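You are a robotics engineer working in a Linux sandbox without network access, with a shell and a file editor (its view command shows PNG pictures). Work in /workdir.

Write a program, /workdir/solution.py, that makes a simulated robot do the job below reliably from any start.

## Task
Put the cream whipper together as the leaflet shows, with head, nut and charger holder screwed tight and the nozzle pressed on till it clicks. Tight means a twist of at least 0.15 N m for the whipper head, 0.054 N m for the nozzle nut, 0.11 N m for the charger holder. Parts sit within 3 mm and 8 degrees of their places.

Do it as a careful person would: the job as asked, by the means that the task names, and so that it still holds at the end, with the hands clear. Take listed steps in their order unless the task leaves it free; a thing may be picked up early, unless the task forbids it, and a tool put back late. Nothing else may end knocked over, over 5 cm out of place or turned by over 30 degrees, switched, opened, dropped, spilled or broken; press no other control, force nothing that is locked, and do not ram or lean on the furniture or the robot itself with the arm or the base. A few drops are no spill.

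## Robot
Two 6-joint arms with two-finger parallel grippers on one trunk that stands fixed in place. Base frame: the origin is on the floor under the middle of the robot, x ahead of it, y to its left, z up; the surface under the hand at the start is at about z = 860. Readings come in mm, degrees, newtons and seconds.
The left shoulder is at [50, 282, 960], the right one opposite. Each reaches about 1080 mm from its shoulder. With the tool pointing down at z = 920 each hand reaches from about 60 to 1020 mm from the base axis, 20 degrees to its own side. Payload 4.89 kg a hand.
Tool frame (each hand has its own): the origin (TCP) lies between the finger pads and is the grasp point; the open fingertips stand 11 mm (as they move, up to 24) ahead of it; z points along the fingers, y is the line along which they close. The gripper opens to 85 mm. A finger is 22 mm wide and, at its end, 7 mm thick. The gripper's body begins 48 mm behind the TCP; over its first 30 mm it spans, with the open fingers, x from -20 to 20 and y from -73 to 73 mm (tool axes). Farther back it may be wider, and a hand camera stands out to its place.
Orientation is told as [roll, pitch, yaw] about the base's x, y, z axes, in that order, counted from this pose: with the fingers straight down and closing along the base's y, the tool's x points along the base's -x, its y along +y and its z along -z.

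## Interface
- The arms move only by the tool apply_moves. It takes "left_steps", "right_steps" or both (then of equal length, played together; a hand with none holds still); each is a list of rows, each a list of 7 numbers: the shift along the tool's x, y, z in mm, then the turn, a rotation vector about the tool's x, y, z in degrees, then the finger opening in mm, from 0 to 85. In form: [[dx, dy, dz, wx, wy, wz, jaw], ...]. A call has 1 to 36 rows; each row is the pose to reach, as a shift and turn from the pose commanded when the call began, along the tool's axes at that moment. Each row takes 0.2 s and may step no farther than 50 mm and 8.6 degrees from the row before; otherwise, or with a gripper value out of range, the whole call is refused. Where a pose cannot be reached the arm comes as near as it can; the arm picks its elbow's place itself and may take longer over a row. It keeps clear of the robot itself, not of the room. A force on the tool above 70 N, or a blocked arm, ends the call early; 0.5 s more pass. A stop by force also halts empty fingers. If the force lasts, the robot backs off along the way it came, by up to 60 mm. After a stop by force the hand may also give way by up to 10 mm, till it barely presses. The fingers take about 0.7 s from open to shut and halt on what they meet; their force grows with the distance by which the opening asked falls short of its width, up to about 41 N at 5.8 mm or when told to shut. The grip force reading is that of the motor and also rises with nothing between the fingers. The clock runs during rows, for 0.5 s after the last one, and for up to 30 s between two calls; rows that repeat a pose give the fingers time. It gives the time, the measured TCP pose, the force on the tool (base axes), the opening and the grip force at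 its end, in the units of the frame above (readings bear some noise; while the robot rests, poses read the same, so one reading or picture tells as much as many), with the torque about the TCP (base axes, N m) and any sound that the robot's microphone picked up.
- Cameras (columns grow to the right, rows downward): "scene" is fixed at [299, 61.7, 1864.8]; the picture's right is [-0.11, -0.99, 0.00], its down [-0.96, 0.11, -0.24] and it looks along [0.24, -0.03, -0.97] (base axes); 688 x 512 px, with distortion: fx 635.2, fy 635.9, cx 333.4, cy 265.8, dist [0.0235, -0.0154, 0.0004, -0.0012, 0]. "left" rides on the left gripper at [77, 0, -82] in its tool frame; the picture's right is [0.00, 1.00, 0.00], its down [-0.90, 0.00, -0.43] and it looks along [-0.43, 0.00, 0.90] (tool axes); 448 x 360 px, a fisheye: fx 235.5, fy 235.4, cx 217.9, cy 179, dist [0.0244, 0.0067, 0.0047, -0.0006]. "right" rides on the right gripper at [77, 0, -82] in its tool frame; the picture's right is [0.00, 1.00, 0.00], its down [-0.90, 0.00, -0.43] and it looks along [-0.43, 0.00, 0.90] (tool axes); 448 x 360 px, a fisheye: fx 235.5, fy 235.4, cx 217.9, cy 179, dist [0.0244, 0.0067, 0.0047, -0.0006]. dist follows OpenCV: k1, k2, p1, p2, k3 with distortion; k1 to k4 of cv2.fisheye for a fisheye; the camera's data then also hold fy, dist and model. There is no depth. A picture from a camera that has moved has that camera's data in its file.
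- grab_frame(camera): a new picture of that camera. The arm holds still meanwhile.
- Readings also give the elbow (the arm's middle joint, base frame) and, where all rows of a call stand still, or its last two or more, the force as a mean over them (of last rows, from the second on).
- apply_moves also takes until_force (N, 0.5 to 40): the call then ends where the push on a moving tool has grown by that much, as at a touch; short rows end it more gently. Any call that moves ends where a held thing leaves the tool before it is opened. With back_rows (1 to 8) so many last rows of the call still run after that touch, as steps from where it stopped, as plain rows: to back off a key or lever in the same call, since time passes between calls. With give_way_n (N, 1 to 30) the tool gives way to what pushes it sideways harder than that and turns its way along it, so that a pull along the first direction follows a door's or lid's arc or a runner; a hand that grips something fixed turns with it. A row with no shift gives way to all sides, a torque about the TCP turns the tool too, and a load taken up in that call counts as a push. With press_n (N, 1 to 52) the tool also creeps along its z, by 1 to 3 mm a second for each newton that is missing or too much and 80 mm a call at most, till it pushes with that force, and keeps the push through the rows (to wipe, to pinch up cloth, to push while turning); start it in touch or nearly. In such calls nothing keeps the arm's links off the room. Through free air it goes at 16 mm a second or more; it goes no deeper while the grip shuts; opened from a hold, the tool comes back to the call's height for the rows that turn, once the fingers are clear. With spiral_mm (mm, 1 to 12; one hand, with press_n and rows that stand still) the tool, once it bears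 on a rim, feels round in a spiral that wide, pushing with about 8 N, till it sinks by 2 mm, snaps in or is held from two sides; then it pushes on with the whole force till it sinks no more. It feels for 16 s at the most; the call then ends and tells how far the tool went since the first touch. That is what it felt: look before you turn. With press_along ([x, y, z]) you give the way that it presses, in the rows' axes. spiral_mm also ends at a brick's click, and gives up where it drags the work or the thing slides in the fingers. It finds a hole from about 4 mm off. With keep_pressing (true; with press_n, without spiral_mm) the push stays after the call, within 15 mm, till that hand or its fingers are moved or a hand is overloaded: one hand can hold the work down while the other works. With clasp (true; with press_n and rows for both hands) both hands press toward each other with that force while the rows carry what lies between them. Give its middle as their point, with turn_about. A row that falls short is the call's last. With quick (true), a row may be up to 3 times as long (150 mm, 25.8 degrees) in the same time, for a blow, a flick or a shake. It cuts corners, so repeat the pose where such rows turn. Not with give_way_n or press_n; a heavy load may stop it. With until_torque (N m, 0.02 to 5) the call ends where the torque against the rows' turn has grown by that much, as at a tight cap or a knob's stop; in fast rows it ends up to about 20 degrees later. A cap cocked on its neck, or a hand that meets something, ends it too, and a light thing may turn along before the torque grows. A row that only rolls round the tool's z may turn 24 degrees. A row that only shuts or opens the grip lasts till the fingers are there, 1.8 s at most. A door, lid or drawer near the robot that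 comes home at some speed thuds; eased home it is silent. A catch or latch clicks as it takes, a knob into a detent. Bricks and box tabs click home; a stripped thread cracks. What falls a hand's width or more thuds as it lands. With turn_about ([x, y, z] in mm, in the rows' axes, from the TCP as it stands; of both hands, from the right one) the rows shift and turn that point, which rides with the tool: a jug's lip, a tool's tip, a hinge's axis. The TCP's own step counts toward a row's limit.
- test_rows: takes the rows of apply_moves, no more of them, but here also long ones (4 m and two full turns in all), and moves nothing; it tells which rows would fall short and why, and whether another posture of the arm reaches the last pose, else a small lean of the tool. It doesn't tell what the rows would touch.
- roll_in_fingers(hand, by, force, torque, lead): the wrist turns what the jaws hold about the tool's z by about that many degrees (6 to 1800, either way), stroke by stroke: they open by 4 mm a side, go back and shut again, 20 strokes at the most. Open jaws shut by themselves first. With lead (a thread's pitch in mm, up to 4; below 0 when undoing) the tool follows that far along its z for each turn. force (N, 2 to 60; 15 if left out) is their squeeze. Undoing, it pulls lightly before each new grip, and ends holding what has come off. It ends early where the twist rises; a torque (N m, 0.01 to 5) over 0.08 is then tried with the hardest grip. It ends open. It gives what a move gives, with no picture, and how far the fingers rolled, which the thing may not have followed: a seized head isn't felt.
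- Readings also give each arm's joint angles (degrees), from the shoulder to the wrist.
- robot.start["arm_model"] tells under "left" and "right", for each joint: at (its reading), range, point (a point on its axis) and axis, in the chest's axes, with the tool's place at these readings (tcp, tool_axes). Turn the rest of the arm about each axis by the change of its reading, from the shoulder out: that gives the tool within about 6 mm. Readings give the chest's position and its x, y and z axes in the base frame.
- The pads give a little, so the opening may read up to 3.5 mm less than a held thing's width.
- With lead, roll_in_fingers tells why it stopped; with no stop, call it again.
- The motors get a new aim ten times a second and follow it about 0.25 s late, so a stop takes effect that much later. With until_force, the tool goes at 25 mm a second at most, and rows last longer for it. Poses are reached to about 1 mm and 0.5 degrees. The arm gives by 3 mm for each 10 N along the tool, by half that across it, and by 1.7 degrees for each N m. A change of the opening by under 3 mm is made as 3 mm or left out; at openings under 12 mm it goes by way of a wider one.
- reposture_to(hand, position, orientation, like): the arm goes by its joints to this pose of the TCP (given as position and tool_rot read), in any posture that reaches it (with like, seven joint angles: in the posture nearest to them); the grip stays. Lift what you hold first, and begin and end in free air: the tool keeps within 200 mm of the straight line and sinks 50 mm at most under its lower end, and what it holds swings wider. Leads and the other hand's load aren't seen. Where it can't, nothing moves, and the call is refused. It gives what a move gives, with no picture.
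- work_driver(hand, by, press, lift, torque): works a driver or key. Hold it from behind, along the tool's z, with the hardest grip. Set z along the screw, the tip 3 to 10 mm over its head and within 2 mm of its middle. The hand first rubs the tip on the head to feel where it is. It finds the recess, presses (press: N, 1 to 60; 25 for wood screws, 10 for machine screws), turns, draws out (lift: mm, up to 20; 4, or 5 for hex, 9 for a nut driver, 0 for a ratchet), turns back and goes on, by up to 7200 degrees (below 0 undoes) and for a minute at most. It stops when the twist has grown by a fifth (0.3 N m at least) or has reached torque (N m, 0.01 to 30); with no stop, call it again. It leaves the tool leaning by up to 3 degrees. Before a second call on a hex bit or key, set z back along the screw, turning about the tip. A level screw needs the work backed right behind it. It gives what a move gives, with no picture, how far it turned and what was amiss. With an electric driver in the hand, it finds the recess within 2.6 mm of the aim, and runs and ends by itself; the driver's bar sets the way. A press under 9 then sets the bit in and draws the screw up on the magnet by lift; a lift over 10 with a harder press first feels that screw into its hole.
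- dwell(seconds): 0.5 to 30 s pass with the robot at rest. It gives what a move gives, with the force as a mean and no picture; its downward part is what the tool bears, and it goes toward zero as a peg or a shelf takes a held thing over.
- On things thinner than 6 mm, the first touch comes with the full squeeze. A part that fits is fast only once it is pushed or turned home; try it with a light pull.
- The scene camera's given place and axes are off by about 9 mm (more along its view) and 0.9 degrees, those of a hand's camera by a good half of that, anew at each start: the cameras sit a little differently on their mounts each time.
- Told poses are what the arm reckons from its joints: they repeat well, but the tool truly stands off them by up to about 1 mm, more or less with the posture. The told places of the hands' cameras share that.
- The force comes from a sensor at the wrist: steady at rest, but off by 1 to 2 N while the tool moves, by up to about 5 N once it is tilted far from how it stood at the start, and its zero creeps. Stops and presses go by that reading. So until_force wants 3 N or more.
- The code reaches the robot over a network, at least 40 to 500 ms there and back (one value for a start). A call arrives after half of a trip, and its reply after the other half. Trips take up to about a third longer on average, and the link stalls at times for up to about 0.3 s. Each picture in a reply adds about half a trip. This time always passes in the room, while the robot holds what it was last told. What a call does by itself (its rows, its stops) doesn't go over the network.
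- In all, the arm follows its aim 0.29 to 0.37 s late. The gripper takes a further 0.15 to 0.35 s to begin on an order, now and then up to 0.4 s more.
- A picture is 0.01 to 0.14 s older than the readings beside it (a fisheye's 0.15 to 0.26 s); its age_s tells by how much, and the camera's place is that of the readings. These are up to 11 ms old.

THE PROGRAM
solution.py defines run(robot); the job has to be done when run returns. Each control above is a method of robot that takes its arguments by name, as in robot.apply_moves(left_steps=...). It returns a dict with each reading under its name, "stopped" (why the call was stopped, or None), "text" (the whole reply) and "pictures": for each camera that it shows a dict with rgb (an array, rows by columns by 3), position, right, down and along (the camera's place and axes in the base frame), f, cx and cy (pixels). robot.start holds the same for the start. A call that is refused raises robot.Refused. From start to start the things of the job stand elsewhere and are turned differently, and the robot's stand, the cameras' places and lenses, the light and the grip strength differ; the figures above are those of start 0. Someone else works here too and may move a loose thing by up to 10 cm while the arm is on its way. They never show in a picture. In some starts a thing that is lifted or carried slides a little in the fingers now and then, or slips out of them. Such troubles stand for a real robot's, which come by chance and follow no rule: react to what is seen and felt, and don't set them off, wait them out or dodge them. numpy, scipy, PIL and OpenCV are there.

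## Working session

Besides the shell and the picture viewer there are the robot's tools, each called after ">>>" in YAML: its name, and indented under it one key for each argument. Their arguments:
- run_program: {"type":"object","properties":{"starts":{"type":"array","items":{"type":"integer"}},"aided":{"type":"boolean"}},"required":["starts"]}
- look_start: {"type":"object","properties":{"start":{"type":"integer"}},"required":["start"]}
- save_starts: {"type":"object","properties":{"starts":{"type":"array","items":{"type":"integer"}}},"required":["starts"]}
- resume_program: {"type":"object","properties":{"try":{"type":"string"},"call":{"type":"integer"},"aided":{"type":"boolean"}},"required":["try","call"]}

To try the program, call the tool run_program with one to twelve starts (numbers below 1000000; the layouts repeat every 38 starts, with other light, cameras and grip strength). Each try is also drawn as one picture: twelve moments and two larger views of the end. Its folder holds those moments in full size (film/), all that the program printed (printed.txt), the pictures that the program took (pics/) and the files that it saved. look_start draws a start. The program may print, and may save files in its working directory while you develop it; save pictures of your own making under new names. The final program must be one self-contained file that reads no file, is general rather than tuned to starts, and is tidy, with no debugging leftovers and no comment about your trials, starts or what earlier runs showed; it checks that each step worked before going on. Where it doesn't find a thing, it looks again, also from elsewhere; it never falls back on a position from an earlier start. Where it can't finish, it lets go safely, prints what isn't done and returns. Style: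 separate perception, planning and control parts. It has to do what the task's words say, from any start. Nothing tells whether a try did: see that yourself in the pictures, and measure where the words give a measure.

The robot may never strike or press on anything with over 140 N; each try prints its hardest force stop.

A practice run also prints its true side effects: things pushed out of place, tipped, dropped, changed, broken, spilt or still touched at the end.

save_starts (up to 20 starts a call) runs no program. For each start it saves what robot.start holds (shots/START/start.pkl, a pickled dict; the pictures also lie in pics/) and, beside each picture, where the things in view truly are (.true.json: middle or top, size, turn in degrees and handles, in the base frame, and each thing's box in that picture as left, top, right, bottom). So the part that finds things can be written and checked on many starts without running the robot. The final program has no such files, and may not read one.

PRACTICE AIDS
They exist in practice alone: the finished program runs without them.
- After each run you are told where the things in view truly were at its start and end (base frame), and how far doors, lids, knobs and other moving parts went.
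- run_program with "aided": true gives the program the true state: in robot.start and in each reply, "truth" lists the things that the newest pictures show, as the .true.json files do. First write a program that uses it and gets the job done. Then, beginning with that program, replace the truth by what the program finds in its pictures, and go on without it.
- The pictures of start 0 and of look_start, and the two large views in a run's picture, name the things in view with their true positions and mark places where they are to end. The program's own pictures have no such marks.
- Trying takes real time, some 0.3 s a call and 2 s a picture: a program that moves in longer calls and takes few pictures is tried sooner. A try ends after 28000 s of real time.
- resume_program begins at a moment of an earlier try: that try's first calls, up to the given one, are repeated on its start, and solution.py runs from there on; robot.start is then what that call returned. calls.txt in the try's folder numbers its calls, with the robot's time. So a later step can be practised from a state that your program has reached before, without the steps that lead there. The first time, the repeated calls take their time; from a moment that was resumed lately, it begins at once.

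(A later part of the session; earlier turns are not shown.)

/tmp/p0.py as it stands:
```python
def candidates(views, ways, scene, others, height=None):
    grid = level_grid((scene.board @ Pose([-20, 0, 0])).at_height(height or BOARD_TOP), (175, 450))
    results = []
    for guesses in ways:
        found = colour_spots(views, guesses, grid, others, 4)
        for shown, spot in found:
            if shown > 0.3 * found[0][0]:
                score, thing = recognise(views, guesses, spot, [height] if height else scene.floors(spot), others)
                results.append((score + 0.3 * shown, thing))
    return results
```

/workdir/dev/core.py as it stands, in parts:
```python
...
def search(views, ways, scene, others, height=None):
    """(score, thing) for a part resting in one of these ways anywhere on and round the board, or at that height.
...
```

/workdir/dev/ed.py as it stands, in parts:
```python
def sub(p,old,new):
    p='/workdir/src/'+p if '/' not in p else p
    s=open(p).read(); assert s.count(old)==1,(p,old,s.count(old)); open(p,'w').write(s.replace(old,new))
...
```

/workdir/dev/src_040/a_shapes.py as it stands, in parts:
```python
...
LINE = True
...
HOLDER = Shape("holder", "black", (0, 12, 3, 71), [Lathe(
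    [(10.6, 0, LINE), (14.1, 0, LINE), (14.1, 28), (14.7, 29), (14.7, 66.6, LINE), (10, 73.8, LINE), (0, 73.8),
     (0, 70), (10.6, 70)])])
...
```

>>> run_program:
  starts: [127,154,155,156,157,158,159,160,161,162,163,164]

```text
start 127: the program ran to its end; ended at 1241 s after 494 calls; force stops 0; side effects: none; picture: runs/040_start127/film.png
truly, at the start (base frame, mm): whipper bottle middle [548.0, 16.0, 939.0], turned -41.0 degrees; measuring tube middle [407.0, 169.0, 898.0], turned 56.0 degrees; head gasket middle [465.0, 296.0, 892.0], turned -93.0 degrees; gas charger middle [470.0, -190.0, 904.0], turned 4.0 degrees; whipper head middle [580.0, 254.0, 894.0], turned 178.0 degrees; nozzle nut middle [406.0, 98.0, 881.0], turned -93.0 degrees; piping nozzle middle [522.0, -82.0, 880.0], turned 127.0 degrees; charger holder middle [428.0, 1.0, 886.0], turned -117.0 degrees; dairy board middle [505.0, 74.0, 875.0], turned -93.0 degrees; juice glass middle [718.0, 321.0, 903.0], turned 87.0 degrees; juice glass middle [723.0, 420.0, 903.0], turned 87.0 degrees; leaflet middle [755.0, 48.0, 993.0], turned -93.0 degrees; walnut middle [680.0, -254.0, 879.0], turned 140.0 degrees; walnut middle [681.0, -293.0, 880.0], turned 94.0 degrees; walnut middle [731.0, -252.0, 880.0], turned 119.0 degrees; walnut middle [682.0, -332.0, 880.0], turned 109.0 degrees
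truly, at the end (base frame, mm): whipper bottle middle [550.0, 15.0, 939.0], turned -47.0 degrees; whipper head middle [543.0, 21.0, 1019.0], turned 50.0 degrees; nozzle nut middle [539.0, 2.0, 1040.0], turned 20.0 degrees; piping nozzle middle [539.0, 2.0, 1062.0], turned 105.0 degrees; charger holder middle [559.0, 26.0, 1065.0], turned 8.0 degrees; raclette cheese slice middle [468.0, 664.0, 868.0]; cheese plate middle [506.0, 662.0, 864.0], turned 87.0 degrees; raclette cheese slice middle [544.0, 660.0, 868.0]
The whipper is put together.

start 154: the program ran to its end; ended at 1376 s after 571 calls; force stops 0; side effects: none; picture: runs/040_start154/film.png
truly, at the start (base frame, mm): whipper bottle middle [502.0, 137.0, 939.0], turned 143.0 degrees; measuring tube middle [633.0, 89.0, 898.0], turned -180.0 degrees; head gasket middle [499.0, 309.0, 892.0], turned -89.0 degrees; gas charger middle [572.0, 275.0, 904.0], turned 81.0 degrees; whipper head middle [642.0, 315.0, 894.0], turned -83.0 degrees; nozzle nut middle [642.0, 22.0, 881.0], turned 162.0 degrees; piping nozzle middle [423.0, -178.0, 880.0], turned 80.0 degrees; charger holder middle [435.0, 14.0, 886.0], turned -86.0 degrees; dairy board middle [551.0, 90.0, 875.0], turned -89.0 degrees; juice glass middle [750.0, 436.0, 903.0], turned 90.0 degrees; juice glass middle [750.0, 336.0, 903.0], turned 90.0 degrees; raclette cheese slice middle [483.0, 667.0, 868.0]; walnut middle [740.0, -240.0, 879.0], turned 143.0 degrees; leaflet middle [800.0, 66.0, 993.0], turned -90.0 degrees; raclette cheese slice middle [559.0, 667.0, 868.0]; cheese plate middle [521.0, 667.0, 864.0], turned 90.0 degrees
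truly, at the end (base frame, mm): whipper bottle middle [504.0, 137.0, 939.0], turned 135.0 degrees; whipper head middle [505.0, 129.0, 1019.0], turned -170.0 degrees; nozzle nut middle [521.0, 140.0, 1040.0], turned -104.0 degrees; piping nozzle middle [521.0, 140.0, 1062.0], turned 73.0 degrees; charger holder middle [490.0, 134.0, 1065.0], turned 61.0 degrees; raclette cheese slice middle [483.0, 667.0, 868.0]; cheese plate middle [521.0, 667.0, 864.0], turned 90.0 degrees
truly, parts that move: linen drawer slides from 0 (shut) to 361 (open) mm: 0 at the start, 0 to 0 on the way, 0 at the end; fondue fork drawer slides from 0 (shut) to 361 (open) mm: 0 at the start, 0 to 0 on the way, 0 at the end
holder: the holder did not sit right
holder: the holder did not sit right
holder: the holder did not sit right
The whipper is put together.

start 155: the program ran to its end; ended at 1243 s after 535 calls; force stops 0; side effects: none; picture: runs/040_start155/film.png
truly, at the start (base frame, mm): whipper bottle middle [535.0, 13.0, 939.0], turned -157.0 degrees; measuring tube middle [414.0, 48.0, 898.0], turned -131.0 degrees; head gasket middle [492.0, 187.0, 892.0], turned -100.0 degrees; gas charger middle [535.0, -227.0, 904.0], turned -178.0 degrees; whipper head middle [594.0, 225.0, 894.0], turned 10.0 degrees; nozzle nut middle [404.0, -117.0, 881.0], turned -143.0 degrees; piping nozzle middle [471.0, -177.0, 880.0], turned 63.0 degrees; charger holder middle [554.0, -320.0, 886.0], turned 177.0 degrees; juice glass middle [737.0, 192.0, 903.0], turned 80.0 degrees; juice glass middle [755.0, 291.0, 903.0], turned 80.0 degrees; dairy board middle [501.0, -39.0, 875.0], turned -100.0 degrees
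truly, at the end (base frame, mm): whipper bottle middle [536.0, 13.0, 939.0], turned -163.0 degrees; whipper head middle [537.0, 5.0, 1019.0], turned -167.0 degrees; nozzle nut middle [552.0, 17.0, 1040.0], turned 120.0 degrees; piping nozzle middle [552.0, 17.0, 1062.0], turned -12.0 degrees; charger holder middle [522.0, 10.0, 1065.0], turned 56.0 degrees; raclette cheese slice middle [533.0, 565.0, 868.0]; cheese plate middle [570.0, 559.0, 864.0], turned 80.0 degrees; walnut middle [617.0, -450.0, 880.0], turned 102.0 degrees; walnut middle [621.0, -411.0, 880.0], turned 86.0 degrees; walnut middle [625.0, -372.0, 879.0], turned 133.0 degrees; raclette cheese slice middle [608.0, 552.0, 868.0]
truly, parts that move: fondue fork drawer slides from 0 (shut) to 361 (open) mm: 0 at the start, 0 to 0 on the way, 0 at the end
nut: the nut has slipped out
nut: the nut has slipped out
The whipper is put together.

start 156: the program ran to its end; ended at 1060 s after 477 calls; force stops 0; side effects: none; picture: runs/040_start156/film.png
truly, at the start (base frame, mm): whipper bottle middle [581.0, 209.0, 939.0], turned 98.0 degrees; measuring tube middle [414.0, 261.0, 898.0], turned 26.0 degrees; head gasket middle [438.0, 355.0, 892.0], turned -82.0 degrees; gas charger middle [359.0, 273.0, 892.0], turned -53.0 degrees; whipper head middle [518.0, 381.0, 894.0], turned 49.0 degrees; nozzle nut middle [426.0, 38.0, 881.0], turned 83.0 degrees; piping nozzle middle [471.0, 18.0, 880.0], turned 50.0 degrees; charger holder middle [486.0, -124.0, 886.0], turned 71.0 degrees; dairy board middle [519.0, 144.0, 875.0], turned -82.0 degrees
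truly, at the end (base frame, mm): whipper bottle middle [580.0, 207.0, 939.0], turned 97.0 degrees; whipper head middle [587.0, 202.0, 1019.0], turned -131.0 degrees; nozzle nut middle [591.0, 220.0, 1040.0], turned 48.0 degrees; piping nozzle middle [591.0, 220.0, 1062.0], turned 104.0 degrees; charger holder middle [571.0, 197.0, 1065.0], turned 29.0 degrees; cheese plate middle [393.0, 733.0, 864.0], turned 98.0 degrees
The whipper is put together.

start 157: the program ran to its end; ended at 1398 s after 547 calls; force stops 0; side effects: none; picture: runs/040_start157/film.png
truly, at the start (base frame, mm): whipper bottle middle [447.0, -64.0, 939.0], turned -29.0 degrees; measuring tube middle [309.0, -28.0, 898.0], turned 9.0 degrees; head gasket middle [385.0, 122.0, 892.0], turned -93.0 degrees; gas charger middle [385.0, -259.0, 904.0], turned -42.0 degrees; whipper head middle [468.0, 93.0, 894.0], turned -75.0 degrees; nozzle nut middle [303.0, -77.0, 881.0], turned -179.0 degrees; piping nozzle middle [472.0, -366.0, 880.0], turned 33.0 degrees; charger holder middle [501.0, -169.0, 886.0], turned 60.0 degrees; juice glass middle [627.0, 160.0, 903.0], turned 87.0 degrees; juice glass middle [632.0, 260.0, 903.0], turned 87.0 degrees; walnut middle [591.0, -415.0, 879.0], turned 140.0 degrees; walnut middle [592.0, -454.0, 880.0], turned 94.0 degrees; walnut middle [642.0, -412.0, 880.0], turned 119.0 degrees; walnut middle [628.0, -456.0, 879.0], turned 130.0 degrees; walnut middle [593.0, -493.0, 880.0], turned 109.0 degrees; walnut middle [677.0, -413.0, 879.0], turned 112.0 degrees
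truly, at the end (base frame, mm): whipper bottle middle [447.0, -63.0, 939.0], turned -28.0 degrees; gas charger middle [434.0, -65.0, 1059.0], turned -26.0 degrees; whipper head middle [448.0, -71.0, 1019.0], turned -173.0 degrees; nozzle nut middle [464.0, -61.0, 1040.0], turned 126.0 degrees; piping nozzle middle [464.0, -61.0, 1062.0], turned 88.0 degrees; charger holder middle [433.0, -65.0, 1065.0], turned 8.0 degrees; raclette cheese slice middle [375.0, 503.0, 868.0]; cheese plate middle [413.0, 501.0, 864.0], turned 87.0 degrees; raclette cheese slice middle [451.0, 499.0, 868.0]; raclette pan middle [558.0, 465.0, 871.0], turned -3.0 degrees; walnut middle [592.0, -454.0, 880.0], turned 94.0 degrees; walnut middle [591.0, -415.0, 879.0], turned 140.0 degrees; walnut middle [593.0, -493.0, 880.0], turned 109.0 degrees; walnut middle [628.0, -456.0, 879.0], turned 130.0 degrees; walnut middle [625.0, -494.0, 879.0], turned 103.0 degrees; walnut middle [642.0, -412.0, 880.0], turned 119.0 degrees
truly, parts that move: fondue warmer heat dial turns from 0 (shut) to 90 (open) degrees: 0 at the start, 0 to 0 on the way, 0 at the end
nut: the nut has slipped out
nut: the nut has slipped out
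nut: the nut has slipped out
The whipper is put together.

start 158: the program ran to its end; ended at 1162 s after 532 calls; force stops 0; side effects: none; picture: runs/040_start158/film.png
truly, at the start (base frame, mm): whipper bottle middle [528.0, 40.0, 939.0], turned -59.0 degrees; measuring tube middle [465.0, 127.0, 898.0], turned 95.0 degrees; head gasket middle [531.0, 328.0, 892.0], turned -89.0 degrees; gas charger middle [664.0, 43.0, 904.0], turned 38.0 degrees; whipper head middle [661.0, 364.0, 894.0], turned -138.0 degrees; nozzle nut middle [481.0, -124.0, 881.0], turned -2.0 degrees; piping nozzle middle [610.0, 2.0, 880.0], turned 37.0 degrees; charger holder middle [681.0, -129.0, 886.0], turned -171.0 degrees; dairy board middle [586.0, 109.0, 875.0], turned -89.0 degrees
truly, at the end (base frame, mm): whipper bottle middle [526.0, 39.0, 939.0], turned -59.0 degrees; whipper head middle [528.0, 31.0, 1019.0], turned -164.0 degrees; nozzle nut middle [543.0, 44.0, 1040.0], turned 42.0 degrees; piping nozzle middle [543.0, 44.0, 1062.0], turned -44.0 degrees; charger holder middle [513.0, 35.0, 1065.0], turned 92.0 degrees
truly, parts that move: fondue fork drawer slides from 0 (shut) to 361 (open) mm: 0 at the start, 0 to 0 on the way, 0 at the end; linen drawer slides from 0 (shut) to 361 (open) mm: 0 at the start, 0 to 0 on the way, 0 at the end
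nut: the nut has slipped out
The whipper is put together.

start 159: the program ran to its end; ended at 1366 s after 508 calls; force stops 0; side effects: none; picture: runs/040_start159/film.png
truly, at the start (base frame, mm): whipper bottle middle [525.0, 98.0, 939.0], turned 41.0 degrees; measuring tube middle [405.0, 176.0, 898.0], turned 61.0 degrees; head gasket middle [481.0, 256.0, 892.0], turned -90.0 degrees; gas charger middle [433.0, -108.0, 904.0], turned 8.0 degrees; whipper head middle [614.0, 257.0, 894.0], turned -179.0 degrees; nozzle nut middle [528.0, -104.0, 881.0], turned -47.0 degrees; piping nozzle middle [455.0, -234.0, 880.0], turned 54.0 degrees; charger holder middle [409.0, -50.0, 886.0], turned -150.0 degrees; juice glass middle [722.0, 306.0, 903.0], turned 90.0 degrees; juice glass middle [722.0, 406.0, 903.0], turned 90.0 degrees; dairy board middle [531.0, 36.0, 875.0], turned -90.0 degrees; orange half middle [837.0, 310.0, 892.0], turned 90.0 degrees; leaflet middle [773.0, 36.0, 993.0], turned -90.0 degrees; orange half middle [837.0, 395.0, 892.0], turned 90.0 degrees; breakfast board middle [837.0, 383.0, 867.0], turned 90.0 degrees
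truly, at the end (base frame, mm): whipper bottle middle [527.0, 103.0, 939.0], turned 34.0 degrees; whipper head middle [520.0, 107.0, 1019.0], turned 60.0 degrees; nozzle nut middle [519.0, 88.0, 1040.0], turned 38.0 degrees; piping nozzle middle [519.0, 88.0, 1062.0], turned 40.0 degrees; charger holder middle [534.0, 115.0, 1065.0], turned 4.0 degrees; raclette cheese slice middle [454.0, 637.0, 868.0]; cheese plate middle [492.0, 636.0, 864.0], turned 90.0 degrees; raclette cheese slice middle [530.0, 636.0, 868.0]
truly, parts that move: fondue fork drawer slides from 0 (shut) to 361 (open) mm: 0 at the start, 0 to 0 on the way, 0 at the end
The whipper is put together.

start 160: the program ran to its end; ended at 1130 s after 463 calls; force stops 0; side effects: none; picture: runs/040_start160/film.png
truly, at the start (base frame, mm): whipper bottle middle [524.0, 65.0, 939.0], turned -148.0 degrees; measuring tube middle [614.0, 176.0, 898.0], turned 36.0 degrees; head gasket middle [466.0, 327.0, 892.0], turned -85.0 degrees; gas charger middle [570.0, -130.0, 904.0], turned -33.0 degrees; whipper head middle [418.0, 139.0, 894.0], turned -9.0 degrees; nozzle nut middle [431.0, -164.0, 881.0], turned -48.0 degrees; piping nozzle middle [459.0, -97.0, 880.0], turned 21.0 degrees; charger holder middle [514.0, -46.0, 886.0], turned 127.0 degrees; juice glass middle [701.0, 399.0, 903.0], turned 95.0 degrees; dairy board middle [536.0, 113.0, 875.0], turned -85.0 degrees; leaflet middle [776.0, 134.0, 993.0], turned -85.0 degrees; juice glass middle [692.0, 498.0, 903.0], turned 95.0 degrees; orange half middle [815.0, 414.0, 892.0], turned 95.0 degrees; orange half middle [807.0, 498.0, 892.0], turned 95.0 degrees
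truly, at the end (base frame, mm): whipper bottle middle [524.0, 65.0, 939.0], turned -151.0 degrees; whipper head middle [526.0, 57.0, 1019.0], turned -162.0 degrees; nozzle nut middle [540.0, 70.0, 1040.0], turned 175.0 degrees; piping nozzle middle [540.0, 70.0, 1062.0], turned 166.0 degrees; charger holder middle [510.0, 61.0, 1065.0], turned 89.0 degrees; cheese plate middle [443.0, 707.0, 864.0], turned 95.0 degrees; raclette cheese slice middle [480.0, 710.0, 868.0]
truly, parts that move: linen drawer slides from 0 (shut) to 361 (open) mm: 0 at the start, 0 to 0 on the way, 0 at the end; fondue fork drawer slides from 0 (shut) to 361 (open) mm: 0 at the start, 0 to 0 on the way, 0 at the end
The whipper is put together.

start 161: the program ran to its end; ended at 1168 s after 516 calls; force stops 0; side effects: none; picture: runs/040_start161/film.png
truly, at the start (base frame, mm): whipper bottle middle [565.0, 118.0, 939.0], turned 84.0 degrees; measuring tube middle [596.0, 193.0, 898.0], turned -109.0 degrees; head gasket middle [573.0, 288.0, 892.0], turned -94.0 degrees; gas charger middle [478.0, 80.0, 904.0], turned -151.0 degrees; whipper head middle [685.0, 126.0, 894.0], turned 121.0 degrees; nozzle nut middle [695.0, -126.0, 881.0], turned -157.0 degrees; piping nozzle middle [594.0, -158.0, 880.0], turned 15.0 degrees; charger holder middle [673.0, -69.0, 886.0], turned 155.0 degrees
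truly, at the end (base frame, mm): whipper bottle middle [567.0, 117.0, 939.0], turned 76.0 degrees; whipper head middle [562.0, 124.0, 1019.0], turned 34.0 degrees; nozzle nut middle [553.0, 108.0, 1040.0], turned -150.0 degrees; piping nozzle middle [553.0, 108.0, 1062.0], turned -16.0 degrees; charger holder middle [578.0, 125.0, 1065.0], turned 61.0 degrees
The whipper is put together.

start 162: the program ran to its end; ended at 1120 s after 503 calls; force stops 0; side effects: none; picture: runs/040_start162/film.png
truly, at the start (base frame, mm): whipper bottle middle [641.0, -40.0, 939.0], turned 162.0 degrees; measuring tube middle [611.0, -168.0, 898.0], turned 72.0 degrees; head gasket middle [562.0, 246.0, 892.0], turned -92.0 degrees; gas charger middle [508.0, 147.0, 904.0], turned -121.0 degrees; whipper head middle [677.0, 74.0, 894.0], turned 134.0 degrees; nozzle nut middle [535.0, -179.0, 881.0], turned -148.0 degrees; piping nozzle middle [666.0, -250.0, 880.0], turned 81.0 degrees; charger holder middle [486.0, 32.0, 886.0], turned 44.0 degrees; dairy board middle [604.0, 24.0, 875.0], turned -92.0 degrees; walnut middle [775.0, -307.0, 879.0], turned 141.0 degrees; walnut middle [776.0, -346.0, 880.0], turned 94.0 degrees
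truly, at the end (base frame, mm): whipper bottle middle [642.0, -40.0, 939.0], turned 157.0 degrees; gas charger middle [651.0, -30.0, 1059.0], turned 131.0 degrees; whipper head middle [636.0, -35.0, 1019.0], turned 48.0 degrees; nozzle nut middle [631.0, -53.0, 1040.0], turned -42.0 degrees; piping nozzle middle [631.0, -53.0, 1062.0], turned 133.0 degrees; charger holder middle [651.0, -30.0, 1065.0], turned 35.0 degrees; raclette cheese slice middle [551.0, 608.0, 868.0]
The whipper is put together.

start 163: the program ran to its end; ended at 1556 s after 625 calls; force stops 0; side effects: none; picture: runs/040_start163/film.png
truly, at the start (base frame, mm): whipper bottle middle [429.0, 54.0, 939.0], turned -159.0 degrees; measuring tube middle [380.0, 145.0, 898.0], turned 174.0 degrees; head gasket middle [410.0, 334.0, 892.0], turned -89.0 degrees; gas charger middle [464.0, -114.0, 904.0], turned -114.0 degrees; whipper head middle [506.0, 330.0, 894.0], turned -16.0 degrees; nozzle nut middle [486.0, -158.0, 881.0], turned 109.0 degrees; piping nozzle middle [380.0, -148.0, 880.0], turned -179.0 degrees; charger holder middle [340.0, -76.0, 885.0], turned -150.0 degrees; juice glass middle [649.0, 387.0, 903.0], turned 91.0 degrees; dairy board middle [464.0, 114.0, 875.0], turned -89.0 degrees; juice glass middle [648.0, 487.0, 903.0], turned 91.0 degrees; leaflet middle [705.0, 118.0, 993.0], turned -89.0 degrees; orange half middle [764.0, 394.0, 892.0], turned 91.0 degrees; orange half middle [763.0, 479.0, 892.0], turned 91.0 degrees
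truly, at the end (base frame, mm): whipper bottle middle [426.0, 54.0, 939.0], turned -166.0 degrees; gas charger middle [412.0, 54.0, 1059.0], turned -24.0 degrees; whipper head middle [426.0, 46.0, 1019.0], turned -175.0 degrees; nozzle nut middle [443.0, 56.0, 1040.0], turned 107.0 degrees; piping nozzle middle [443.0, 56.0, 1062.0], turned 102.0 degrees; charger holder middle [412.0, 53.0, 1065.0], turned 17.0 degrees; raclette cheese slice middle [376.0, 713.0, 868.0]; cheese plate middle [414.0, 714.0, 864.0], turned 91.0 degrees; raclette cheese slice middle [452.0, 714.0, 868.0]; juice glass middle [648.0, 487.0, 903.0], turned 91.0 degrees; juice glass middle [649.0, 387.0, 903.0], turned 91.0 degrees
charger: the charger has slipped out
holder: the holder does not go onto its seat
charger: the charger did not sit right
charger: the charger did not sit right
The whipper is put together.

start 164: the program ran to its end; ended at 1207 s after 522 calls; force stops 0; side effects: none; picture: runs/040_start164/film.png
truly, at the start (base frame, mm): whipper bottle middle [448.0, 20.0, 939.0], turned 178.0 degrees; measuring tube middle [508.0, 162.0, 898.0], turned 121.0 degrees; head gasket middle [430.0, 148.0, 892.0], turned -94.0 degrees; gas charger middle [367.0, -18.0, 904.0], turned 176.0 degrees; whipper head middle [563.0, 34.0, 894.0], turned 17.0 degrees; nozzle nut middle [316.0, -333.0, 881.0], turned -97.0 degrees; piping nozzle middle [438.0, -179.0, 880.0], turned 146.0 degrees; charger holder middle [518.0, -244.0, 886.0], turned 128.0 degrees; dairy board middle [466.0, -75.0, 875.0], turned -94.0 degrees; leaflet middle [713.0, -73.0, 993.0], turned -93.0 degrees
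truly, at the end (base frame, mm): whipper bottle middle [449.0, 21.0, 939.0], turned 176.0 degrees; whipper head middle [449.0, 29.0, 1019.0], turned -1.0 degrees; nozzle nut middle [432.0, 21.0, 1040.0], turned 87.0 degrees; piping nozzle middle [432.0, 21.0, 1062.0], turned 18.0 degrees; charger holder middle [463.0, 20.0, 1065.0], turned 30.0 degrees; raclette cheese slice middle [427.0, 544.0, 868.0]; cheese plate middle [465.0, 542.0, 864.0], turned 87.0 degrees; raclette cheese slice middle [503.0, 540.0, 868.0]; raclette pan middle [609.0, 505.0, 871.0], turned -3.0 degrees; walnut middle [638.0, -453.0, 880.0], turned 109.0 degrees; walnut middle [637.0, -414.0, 880.0], turned 93.0 degrees
nozzle: the nozzle has slipped out
The whipper is put together.
```

```bash
cd /workdir; rm -rf dev/src_040; cp -r src dev/src_040; cp solution.py dev/solution_040.py; ls runs/040_start154; ls runs/040_start154/pics | grep png | tail -22 | tr '\n' ' '; tail -130 runs/040_start154/calls.txt | cut -c1-150 | head -20
```

```text
calls.txt
film
film.png
pics
printed.txt
solution.py
444_left.png 446_left.png 448_left.png 450_left.png 453_left.png 460_left.png 476_left.png 478_left.png 507_left.png 509_left.png 531_left.png 534_left.png 541_left.png 544_left.png 564_left.png 566_left.png 574_left.png 576_left.png 596_left.png 598_left.png 606_left.png 608_left.png 442 1073.2 s apply_moves
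443 1075.5 s apply_moves
444 1077.4 s apply_moves
445 1081.7 s apply_moves
446 1082.9 s apply_moves
447 1084.4 s apply_moves
448 1086.4 s apply_moves
449 1087.7 s apply_moves
450 1089.1 s apply_moves
451 1091.0 s apply_moves
452 1092.8 s apply_moves
453 1094.5 s apply_moves
454 1098.2 s apply_moves
455 1099.5 s apply_moves
456 1099.7 s grab_frame
457 1104.1 s apply_moves
458 1104.3 s grab_frame
459 1109.9 s apply_moves
460 1111.3 s apply_moves
461 1116.5 s apply_moves
```

View /workdir/runs/040_start154/film.png

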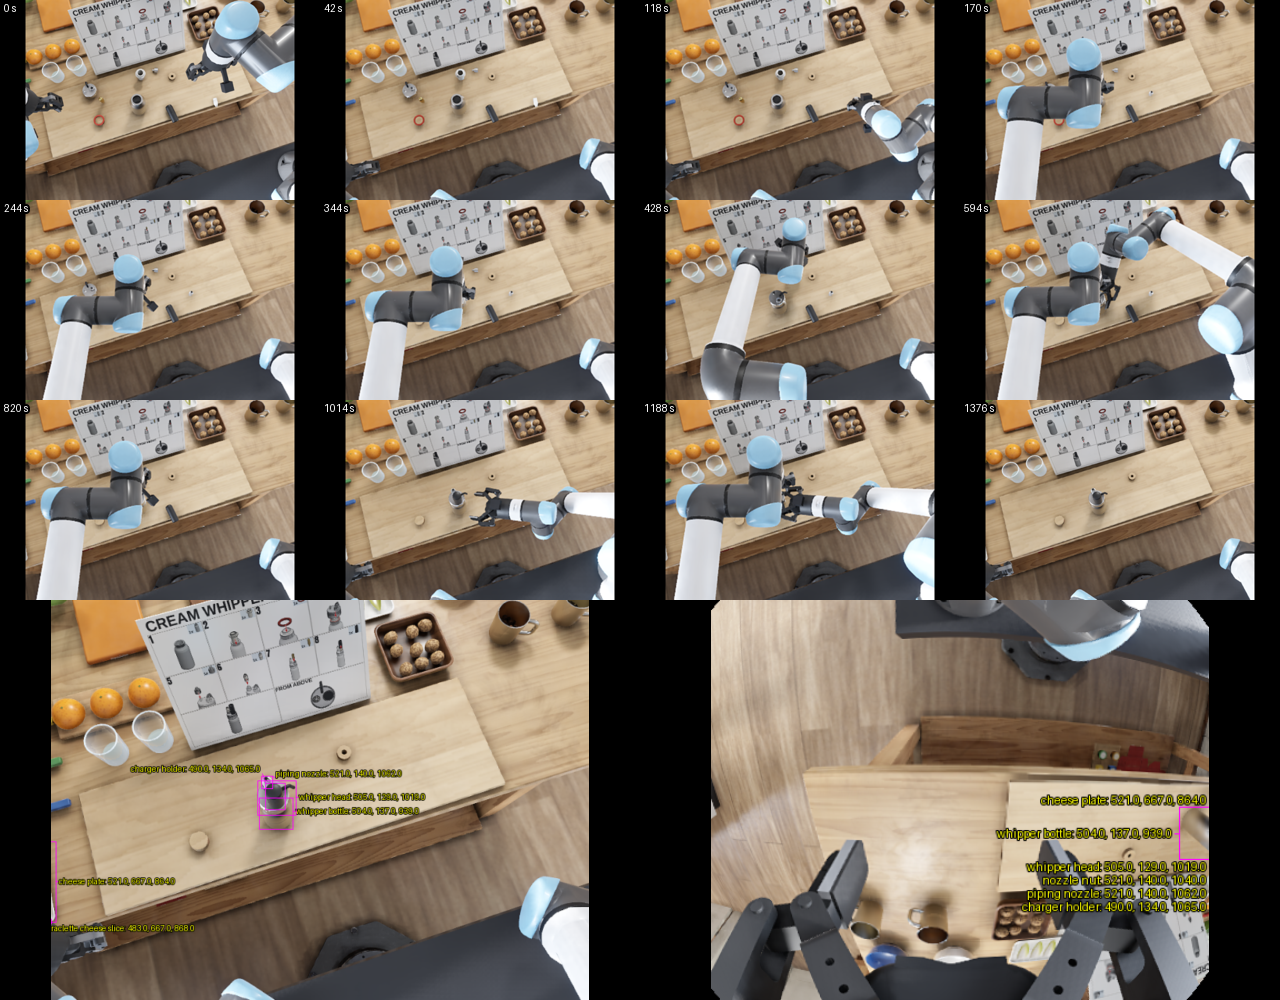

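```bash
cd /workdir && grep -n -E "gauge.*holder|did not sit" runs/039_start126/log.txt runs/039_start126/printed.txt | cut -c1-220; grep -B4 -E "gauge.*holder" runs/039_start126/log.txt | cut -c1-200; echo; for r in runs/03[89]_start*; do grep -h -E "gauge.*holder" $r/log.txt | cut -c1-150; done
```

```text
runs/039_start126/log.txt:348:[436 1110] gauge [434, 436] 0.47 holder [ 436.1   15.1 1029.1] yaw53 tilt0.5 | true d[-0.1 -0.7] z[1027.0, 1102.0] tilt0 (0.2s)
runs/039_start126/log.txt:361:[447 1137] !! in finish the holder did not sit right
runs/039_start126/log.txt:367:[459 1164] gauge [457, 459] 0.53 holder [ 435.5   13.7 1028.6] yaw49 tilt0.6 | true d[-0.1 -0.5] z[1027.0, 1102.0] tilt0 (0.2s)
runs/039_start126/printed.txt:1:holder: the holder did not sit right
[429 1097]   mv l 1 [434.8, 13.7, 1108.6] 61.1 F [-1.2, 0.0, 0.8] Tz 0.01 w 40.0 
[431 1101] > finish holder
[432 1103]   mv l 1 [435.2, 13.3, 1141.4] 61.1 F [-0.5, 0.0, -0.2] Tz 0.01 w 70.1 
[436 1110] find_whipper [434, 436] 0.48 head [449.5  18.4 997. ] yaw-158 tilt0.0 | true d[ 1.5 -0. ] z[997.0, 1041.0] tilt0 (0.1s)
[436 1110] gauge [434, 436] 0.47 holder [ 436.1   15.1 1029.1] yaw53 tilt0.5 | true d[-0.1 -0.7] z[1027.0, 1102.0] tilt0 (0.2s)
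--
[451 1145]   mv r 1 [445.9, 11.5, 967.3] 59.7 F [0.4, -2.1, 1.8] Tz 0.15 w 85.1 
[452 1148] > finish holder
[453 1149]   mv l 1 [330.6, 449.4, 1199.8] 0.0 F [-0.4, -0.4, 0.4] Tz 0.01 w 70.4 
[459 1164] find_whipper [457, 459] 0.59 head [449.2  18.5 997. ] yaw-159 tilt0.0 | true d[0.  0.1] z[997.0, 1041.0] tilt0 (0.1s)
[459 1164] gauge [457, 459] 0.53 holder [ 435.5   13.7 1028.6] yaw49 tilt0.6 | true d[-0.1 -0.5] z[1027.0, 1102.0] tilt0 (0.2s)

[476 1088] gauge [474, 476] 0.41 holder [ 663.4  -42.4 1029.1] yaw42 tilt0.7 | true d[ 0.  -0.1] z[1027.0, 1102.0] tilt0 (0.2s)
[479 1180] gauge [477, 479] 0.48 holder [ 508.6  -25.5 1029.2] yaw33 tilt0.3 | true d[ 0.5 -0.6] z[1027.0, 1102.0] tilt0 (0.2s)
[490 1169] gauge [488, 490] 0.45 holder [ 490.8  128.3 1029.3] yaw42 tilt0.6 | true d[ 0.2 -0.7] z[1027.0, 1102.0] tilt0 (0.2s)
[474 1038] gauge [472, 474] 0.36 holder [ 521.8    9.  1028.8] yaw37 tilt0.7 | true d[0.2 0.1] z[1027.0, 1102.0] tilt0 (0.2s)
[463 1034] gauge [461, 463] 0.53 holder [ 570.7  198.1 1028.6] yaw49 tilt0.2 | true d[0.7 0.2] z[1027.0, 1102.0] tilt0 (0.2s)
[754 1727] gauge [752, 754] 0.40 holder [ 431.3  -65.7 1029.3] yaw45 tilt0.5 | true d[-0.5 -0.5] z[1027.0, 1102.0] tilt0 (0.2s)
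[470 1082] gauge [468, 470] 0.48 holder [ 512.8   38.4 1028.2] yaw39 tilt0.5 | true d[0.1 1.4] z[1027.0, 1102.0] tilt0 (0.2s)
[514 1188] gauge [512, 514] 0.56 holder [ 529.   111.1 1028.8] yaw36 tilt0.4 | true d[-0.1 -0.2] z[1027.0, 1102.0] tilt0 (0.2s)
[505 1120] gauge [503, 505] 0.47 holder [ 581.3  121.3 1027.6] yaw36 tilt0.4 | true d[ 0.1 -0.6] z[1027.0, 1102.0] tilt0 (0.2s)
[578 1566] gauge [576, 578] 0.44 holder [ 410.6   56.6 1028.5] yaw6 tilt0.1 | true d[-0.3 -0.4] z[1027.0, 1102.0] tilt0 (0.2s)
[787 1694] gauge [785, 787] 0.52 holder [ 455.5    6.9 1028.3] yaw44 tilt0.5 | true d[-0.5  0.2] z[1027.0, 1102.0] tilt0 (0.1s)
[507 1239] gauge [505, 507] 0.60 holder [ 652.3  -29.1 1028.4] yaw18 tilt0.4 | true d[0.1 0.1] z[1027.0, 1102.0] tilt0 (0.2s)
[463 1101] gauge [461, 463] 0.43 holder [ 414.7   56.5 1029. ] yaw40 tilt0.5 | true d[-0.1  0.3] z[1027.0, 1102.0] tilt0 (0.1s)
[436 1110] gauge [434, 436] 0.47 holder [ 436.1   15.1 1029.1] yaw53 tilt0.5 | true d[-0.1 -0.7] z[1027.0, 1102.0] tilt0 (0.2s)
[459 1164] gauge [457, 459] 0.53 holder [ 435.5   13.7 1028.6] yaw49 tilt0.6 | true d[-0.1 -0.5] z[1027.0, 1102.0] tilt0 (0.2s)
[466 1064] gauge [464, 466] 0.54 holder [ 596.1  -98.4 1029.4] yaw34 tilt0.4 | true d[-0.1 -0.2] z[1027.0, 1102.0] tilt0 (0.1s)
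[526 1308] gauge [524, 526] 0.54 holder [ 401.6 -149.5 1029.4] yaw1 tilt0.6 | true d[-0.2  0.1] z[1027.0, 1102.0] tilt0 (0.2s)
[479 1132] gauge [477, 479] 0.61 holder [ 597.1 -112.3 1028.5] yaw47 tilt0.2 | true d[0.  0.6] z[1027.0, 1102.0] tilt0 (0.2s)
[486 1066] gauge [484, 486] 0.49 holder [ 413.7  178.  1028.4] yaw35 tilt0.4 | true d[-0.3 -0.2] z[1027.0, 1102.0] tilt0 (0.1s)
[480 1075] gauge [478, 480] 0.48 holder [ 393.4   44.2 1029. ] yaw44 tilt0.7 | true d[-0.7 -0.3] z[1027.0, 1102.0] tilt0 (0.2s)
[501 1188] gauge [499, 501] 0.51 holder [ 426.2  105.6 1029.3] yaw5 tilt0.3 | true d[0.  0.5] z[1027.0, 1102.0] tilt0 (0.2s)
[501 1151] gauge [499, 501] 0.58 holder [ 663.6  -39.  1028.2] yaw50 tilt0.6 | true d[ 0.2 -0.1] z[1027.0, 1102.0] tilt0 (0.2s)
[536 1200] gauge [534, 536] 0.57 holder [ 506.4  -29.2 1029.1] yaw36 tilt0.4 | true d[ 0.6 -0.3] z[1027.0, 1102.0] tilt0 (0.2s)
```

```bash
cd /workdir && python3 - <<'EOF'
import re,glob,numpy as np,collections
D=collections.defaultdict(list)
for f in glob.glob('runs/03[489]_start*/log.txt'):
    for l in open(f):
        m=re.search(r'gauge \[.*?\] ([\d.]+) (\w+) \[ *[-\d.]+ +[-\d.]+ +([-\d.]+) *\].*?tilt([\d.]+).*z\[([\d.]+), ([\d.]+)\] tilt(\d+)',l)
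        if m and float(m[5])>950: D[m[2]].append([float(m[1]),float(m[3]),float(m[5]),float(m[6])-float(m[5]),float(m[4]),float(m[7])])
np.set_printoptions(precision=2,suppress=True)
for k,v in D.items():
    v=np.array(v); print(k,len(v),*[f'{n} {np.percentile(v[:,i],[0,50,100])}' for i,n in enumerate(['score','z','truez','h','tilt','truetilt'])])
exec(open('dev/ed.py').read())
sub('a_shapes.py','(14.7, 66.6, LINE), (10, 73.8, LINE), (0, 73.8)','(14.7, 67.9, LINE), (10, 75.1, LINE), (0, 75.1)')
EOF
python3 dev/build.py; python3 dev/bench.py ch holder /tmp/p0.py
```

```text
tube 33 score [0.51 0.68 0.73] z [964.6 964.9 965.3] truez [965. 965. 965.] h [52. 52. 52.] tilt [0.2 0.6 1.5] truetilt [0. 0. 0.]
gasket 46 score [0.32 0.87 0.88] z [1007.1 1008.8 1009.3] truez [ 980. 1009. 1009.] h [ 4.  4. 53.] tilt [0.1 0.5 4.5] truetilt [ 0.  0. 64.]
head 33 score [0.47 0.62 0.7 ] z [ 996.6  997.1 1004.5] truez [ 997.  997. 1004.] h [44. 44. 45.] tilt [0.1 0.4 2.6] truetilt [0. 0. 0.]
nozzle 28 score [0.41 0.58 0.65] z [1041.9  1043.35 1044.  ] truez [1043. 1043. 1043.] h [38. 38. 39.] tilt [0.1 0.6 1.2] truetilt [0. 0. 2.]
charger 39 score [0.48 0.66 0.74] z [1025.2 1026.9 1027.4] truez [1026. 1027. 1027.] h [65. 65. 67.] tilt [0.  0.6 4.3] truetilt [ 0.  0. 10.]
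holder 29 score [0.36 0.49 0.61] z [1027.6 1028.7 1029.4] truez [1027. 1027. 1027.] h [75. 75. 75.] tilt [0.1 0.5 1.2] truetilt [0. 0. 0.]
c holder 101 true [0.44 0.48 0.54 0.59] false [0.16 0.22 0.27] wrong 0 err [0.54 1.6  3.3 ] 39:458=0.44/0.12 116:410=0.44/0.12 119:699=0.49/0.17 47:570=0.50/0.17 56:476=0.48/0.14
h holder 100 true [0.35 0.45 0.52 0.57] false [0.02 0.12 0.21] wrong 0 err [0.7  1.96 4.01] 41:397=0.49/0.21 131:413=0.52/0.21 47:573=0.45/0.13 132:406=0.44/0.12 116:435=0.46/0.13
80s
```

```bash
cd /workdir && cat dev/mont.py | head -20; ls runs/040_start163/pics | grep png | tail -48 | tr '\n' ' '; grep grab runs/040_start163/calls.txt | tail -48 | awk '{printf "%s@%s ",$1,$2}'
```

```text
import sys,pickle,cv2,numpy as np
# mont.py out cols scale [crop x0,y0,x1,y1] files...
out,cols,sc=sys.argv[1],int(sys.argv[2]),float(sys.argv[3]); fs=sys.argv[4:]; crop=None
if ',' in fs[0]: crop=[int(v) for v in fs[0].split(',')]; fs=fs[1:]
ims=[]
for f in fs:
    im=pickle.load(open(f,'rb'))['pic']['rgb'][:,:,::-1] if f.endswith('pkl') else cv2.imread(f)
    if crop: im=im[crop[1]:crop[3],crop[0]:crop[2]]
    im=cv2.resize(np.ascontiguousarray(im),None,fx=sc,fy=sc,interpolation=cv2.INTER_CUBIC)
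    cv2.putText(im,f.split('/')[-1][:-4],(4,14),0,.5,(0,255,255),1); ims.append(im)
h=max(i.shape[0] for i in ims); w=max(i.shape[1] for i in ims)
W=np.zeros((h*((len(ims)+cols-1)//cols),w*cols,3),np.uint8)
for i,im in enumerate(ims): W[h*(i//cols):h*(i//cols)+im.shape[0],w*(i%cols):w*(i%cols)+im.shape[1]]=im
cv2.imwrite(out,W)
390_right.png 392_right.png 394_right.png 396_right.png 398_right.png 402_right.png 411_left.png 413_left.png 415_left.png 418_right.png 420_right.png 422_right.png 426_right.png 428_right.png 430_right.png 432_right.png 435_right.png 441_right.png 449_right.png 451_right.png 453_right.png 455_right.png 457_right.png 460_right.png 472_right.png 474_right.png 476_right.png 478_right.png 481_right.png 487_right.png 532_right.png 534_right.png 542_right.png 561_right.png 563_right.png 571_right.png 579_right.png 582_right.png 584_right.png 586_right.png 588_right.png 590_right.png 593_right.png 599_right.png 634_right.png 637_right.png 664_right.png 667_right.png 343@881.6 345@885.1 347@890.0 349@893.6 351@898.6 354@905.8 363@926.5 365@928.9 367@931.2 370@936.8 372@939.2 374@941.5 377@950.3 379@955.3 381@959.0 383@964.1 386@970.9 392@985.9 399@1001.5 401@1006.3 403@1012.0 405@1017.0 407@1022.0 410@1029.3 421@1057.8 423@1062.7 425@1066.7 427@1071.6 430@1081.6 436@1098.5 479@1186.7 481@1191.6 489@1209.1 507@1247.3 509@1252.0 517@1273.3 525@1292.3 527@1297.2 529@1300.5 531@1305.2 533@1309.4 535@1314.3 538@1324.4 544@1341.4 578@1436.8 580@1441.8 607@1513.0 609@1518.0 
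```

```bash
cd /workdir/runs/040_start163/pics && python3 /workdir/dev/mont.py /tmp/m.png 5 1.1 100,60,340,330 402_right.png 430_right.png 435_right.png 441_right.png 449_right.png 451_right.png 472_right.png 474_right.png 487_right.png 532_right.png 534_right.png 561_right.png 563_right.png 579_right.png 582_right.png
```

```text
(no output)
```

View /tmp/m.png

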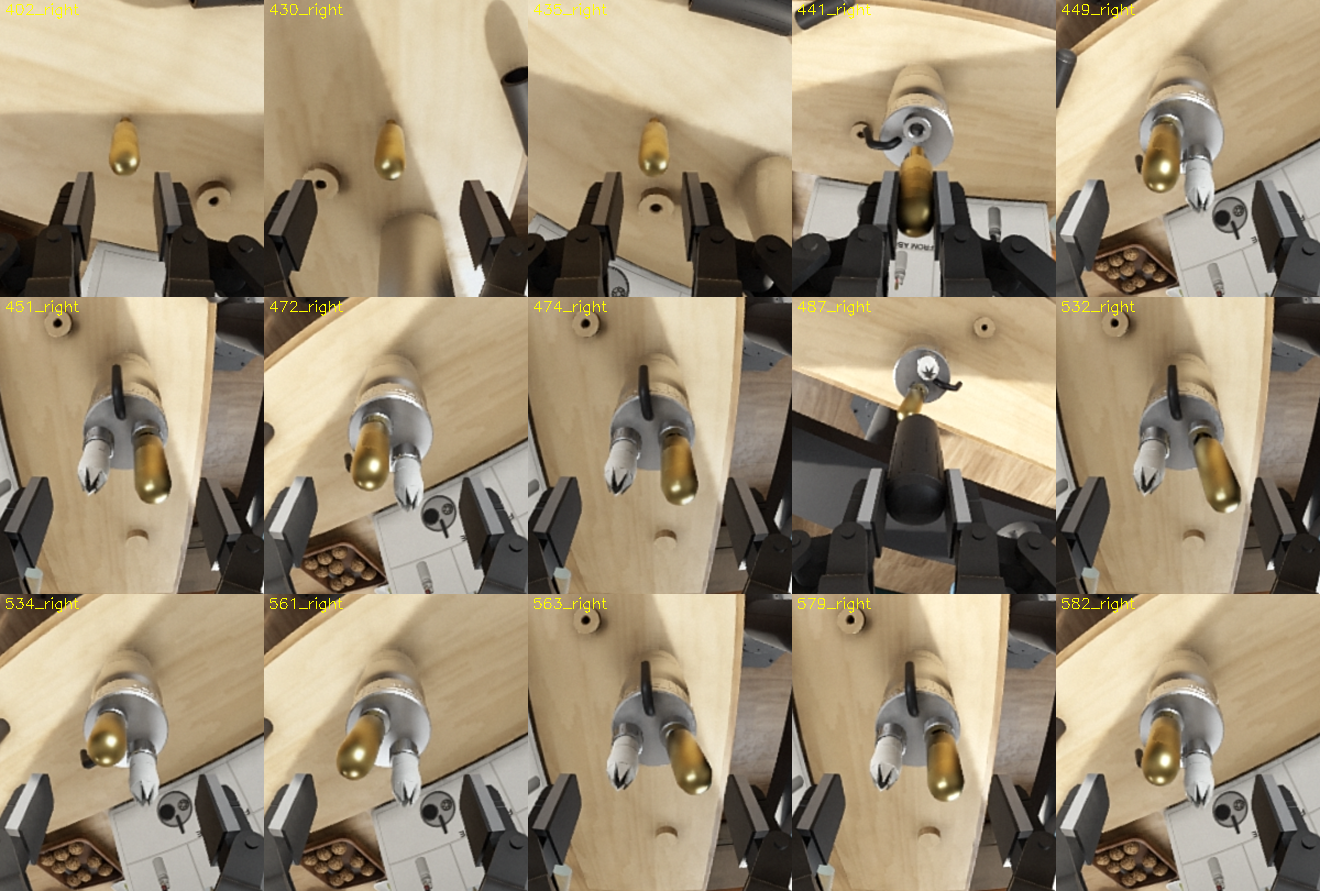

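```bash
cd /workdir/runs/040_start163/pics && python3 /workdir/dev/mont.py /tmp/m.png 2 1.4 476_right.png 478_right.png 481_right.png 487_right.png; cd /workdir; cat runs/03[3-9]_start*/printed.txt runs/040*/printed.txt | cut -c1-70 | sort | uniq -c | sort -rn | grep -E "holder|charger"; grep -E "TRUTH gas charger.*10[56][0-9]\.[0-9]\] ->" runs/03[3-9]_start*/log.txt | cut -c1-170 | head -20; sed -n 428,440p runs/040_start163/calls.txt | tr '\n' ';'
```

```text
     12 holder: the whipper is no longer where it was
      8 holder: the holder has slipped out
      8 charger: the charger has slipped out
      7 Stopped: the nut could not be fitted. Not fitted: nut, nozzle, charger
      5 holder: the holder does not go onto its seat
      5 Stopped: the nozzle could not be fitted. Not fitted: nozzle, charger, 
      4 holder: the holder did not sit right
      3 holder: the fingers did not get all the way down
      3 charger: the charger did not sit right
      3 DROP holder
      2 holder: the holder did not meet its seat
      2 charger: the charger is not on the whipper
      2 Stopped: the holder could not be fitted. Not fitted: holder.
      2 DROP charger
      1 holder: the right arm was held up: None
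      1 holder: the left arm was held up
      1 END 849 1789.5 charger
      1 END 808 1728.1 holder
      1 END 775 1764.3 holder
      1 END 766 1622.5 holder
      1 END 731 1609.4 holder
      1 END 705 1420.2 holder
      1 END 685 1507.4 holder
      1 END 634 1326.9 holder
      1 END 599 1609.2 holder
      1 END 558 1239.0 holder
      1 END 549 1312.0 holder
      1 END 545 1343.6 holder
      1 END 537 1308.8 holder
      1 END 533 1220.7 holder
      1 END 532 1322.8 holder
      1 END 525 1273.2 holder
      1 END 523 1153.0 holder
      1 END 522 1226.2 holder
      1 END 518 1268.2 holder
      1 END 517 1180.2 holder
      1 END 510 1210.3 holder
      1 END 504 1098.1 holder
      1 END 502 1177.2 holder
      1 END 499 1115.7 holder
      1 END 499 1114.7 holder
      1 END 498 1197.5 holder
      1 END 497 1216.9 holder
      1 END 494 1122.0 holder
      1 END 492 1074.6 holder
      1 END 490 1120.7 holder
      1 END 487 1229.4 holder
      1 END 486 1199.1 holder
      1 END 486 1097.6 holder
      1 END 480 1135.4 holder
      1 END 480 1067.3 holder
      1 END 477 1031.8 holder
      1 END 469 1212.9 holder
      1 END 453 1085.8 holder
runs/033_start41/log.txt:[473 1026]    TRUTH gas charger [516.0, 13.0, 1060.0] -> [518.0, 15.0, 1059.0] tilt 0
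runs/035_start78/log.txt:[585 1281]    TRUTH gas charger [488.0, 132.0, 1059.0] -> [484.0, 134.0, 1059.0] tilt 12
runs/038_start123/log.txt:[471 1045]    TRUTH gas charger [579.0, 123.0, 1059.0] -> [582.0, 122.0, 1060.0] tilt 1
runs/038_start88/log.txt:[639 1377]    TRUTH gas charger [455.0, 8.0, 1059.0] -> [456.0, 12.0, 1059.0] tilt 10
runs/039_start129/log.txt:[491 1220]    TRUTH gas charger [400.0, -150.0, 1059.0] -> [404.0, -150.0, 1060.0] tilt 1
runs/039_start133/log.txt:[467 1107]    TRUTH gas charger [424.0, 105.0, 1059.0] -> [427.0, 105.0, 1060.0] tilt 1
428 1074.7 s apply_moves;429 1081.2 s apply_moves;430 1081.6 s grab_frame;431 1084.7 s apply_moves;432 1086.4 s apply_moves;433 1088.4 s apply_moves;434 1094.3 s apply_moves;435 1098.1 s apply_moves;436 1098.5 s grab_frame;437 1102.6 s apply_moves;438 1104.1 s apply_moves;439 1106.3 s apply_moves;440 1107.9 s apply_moves;
```

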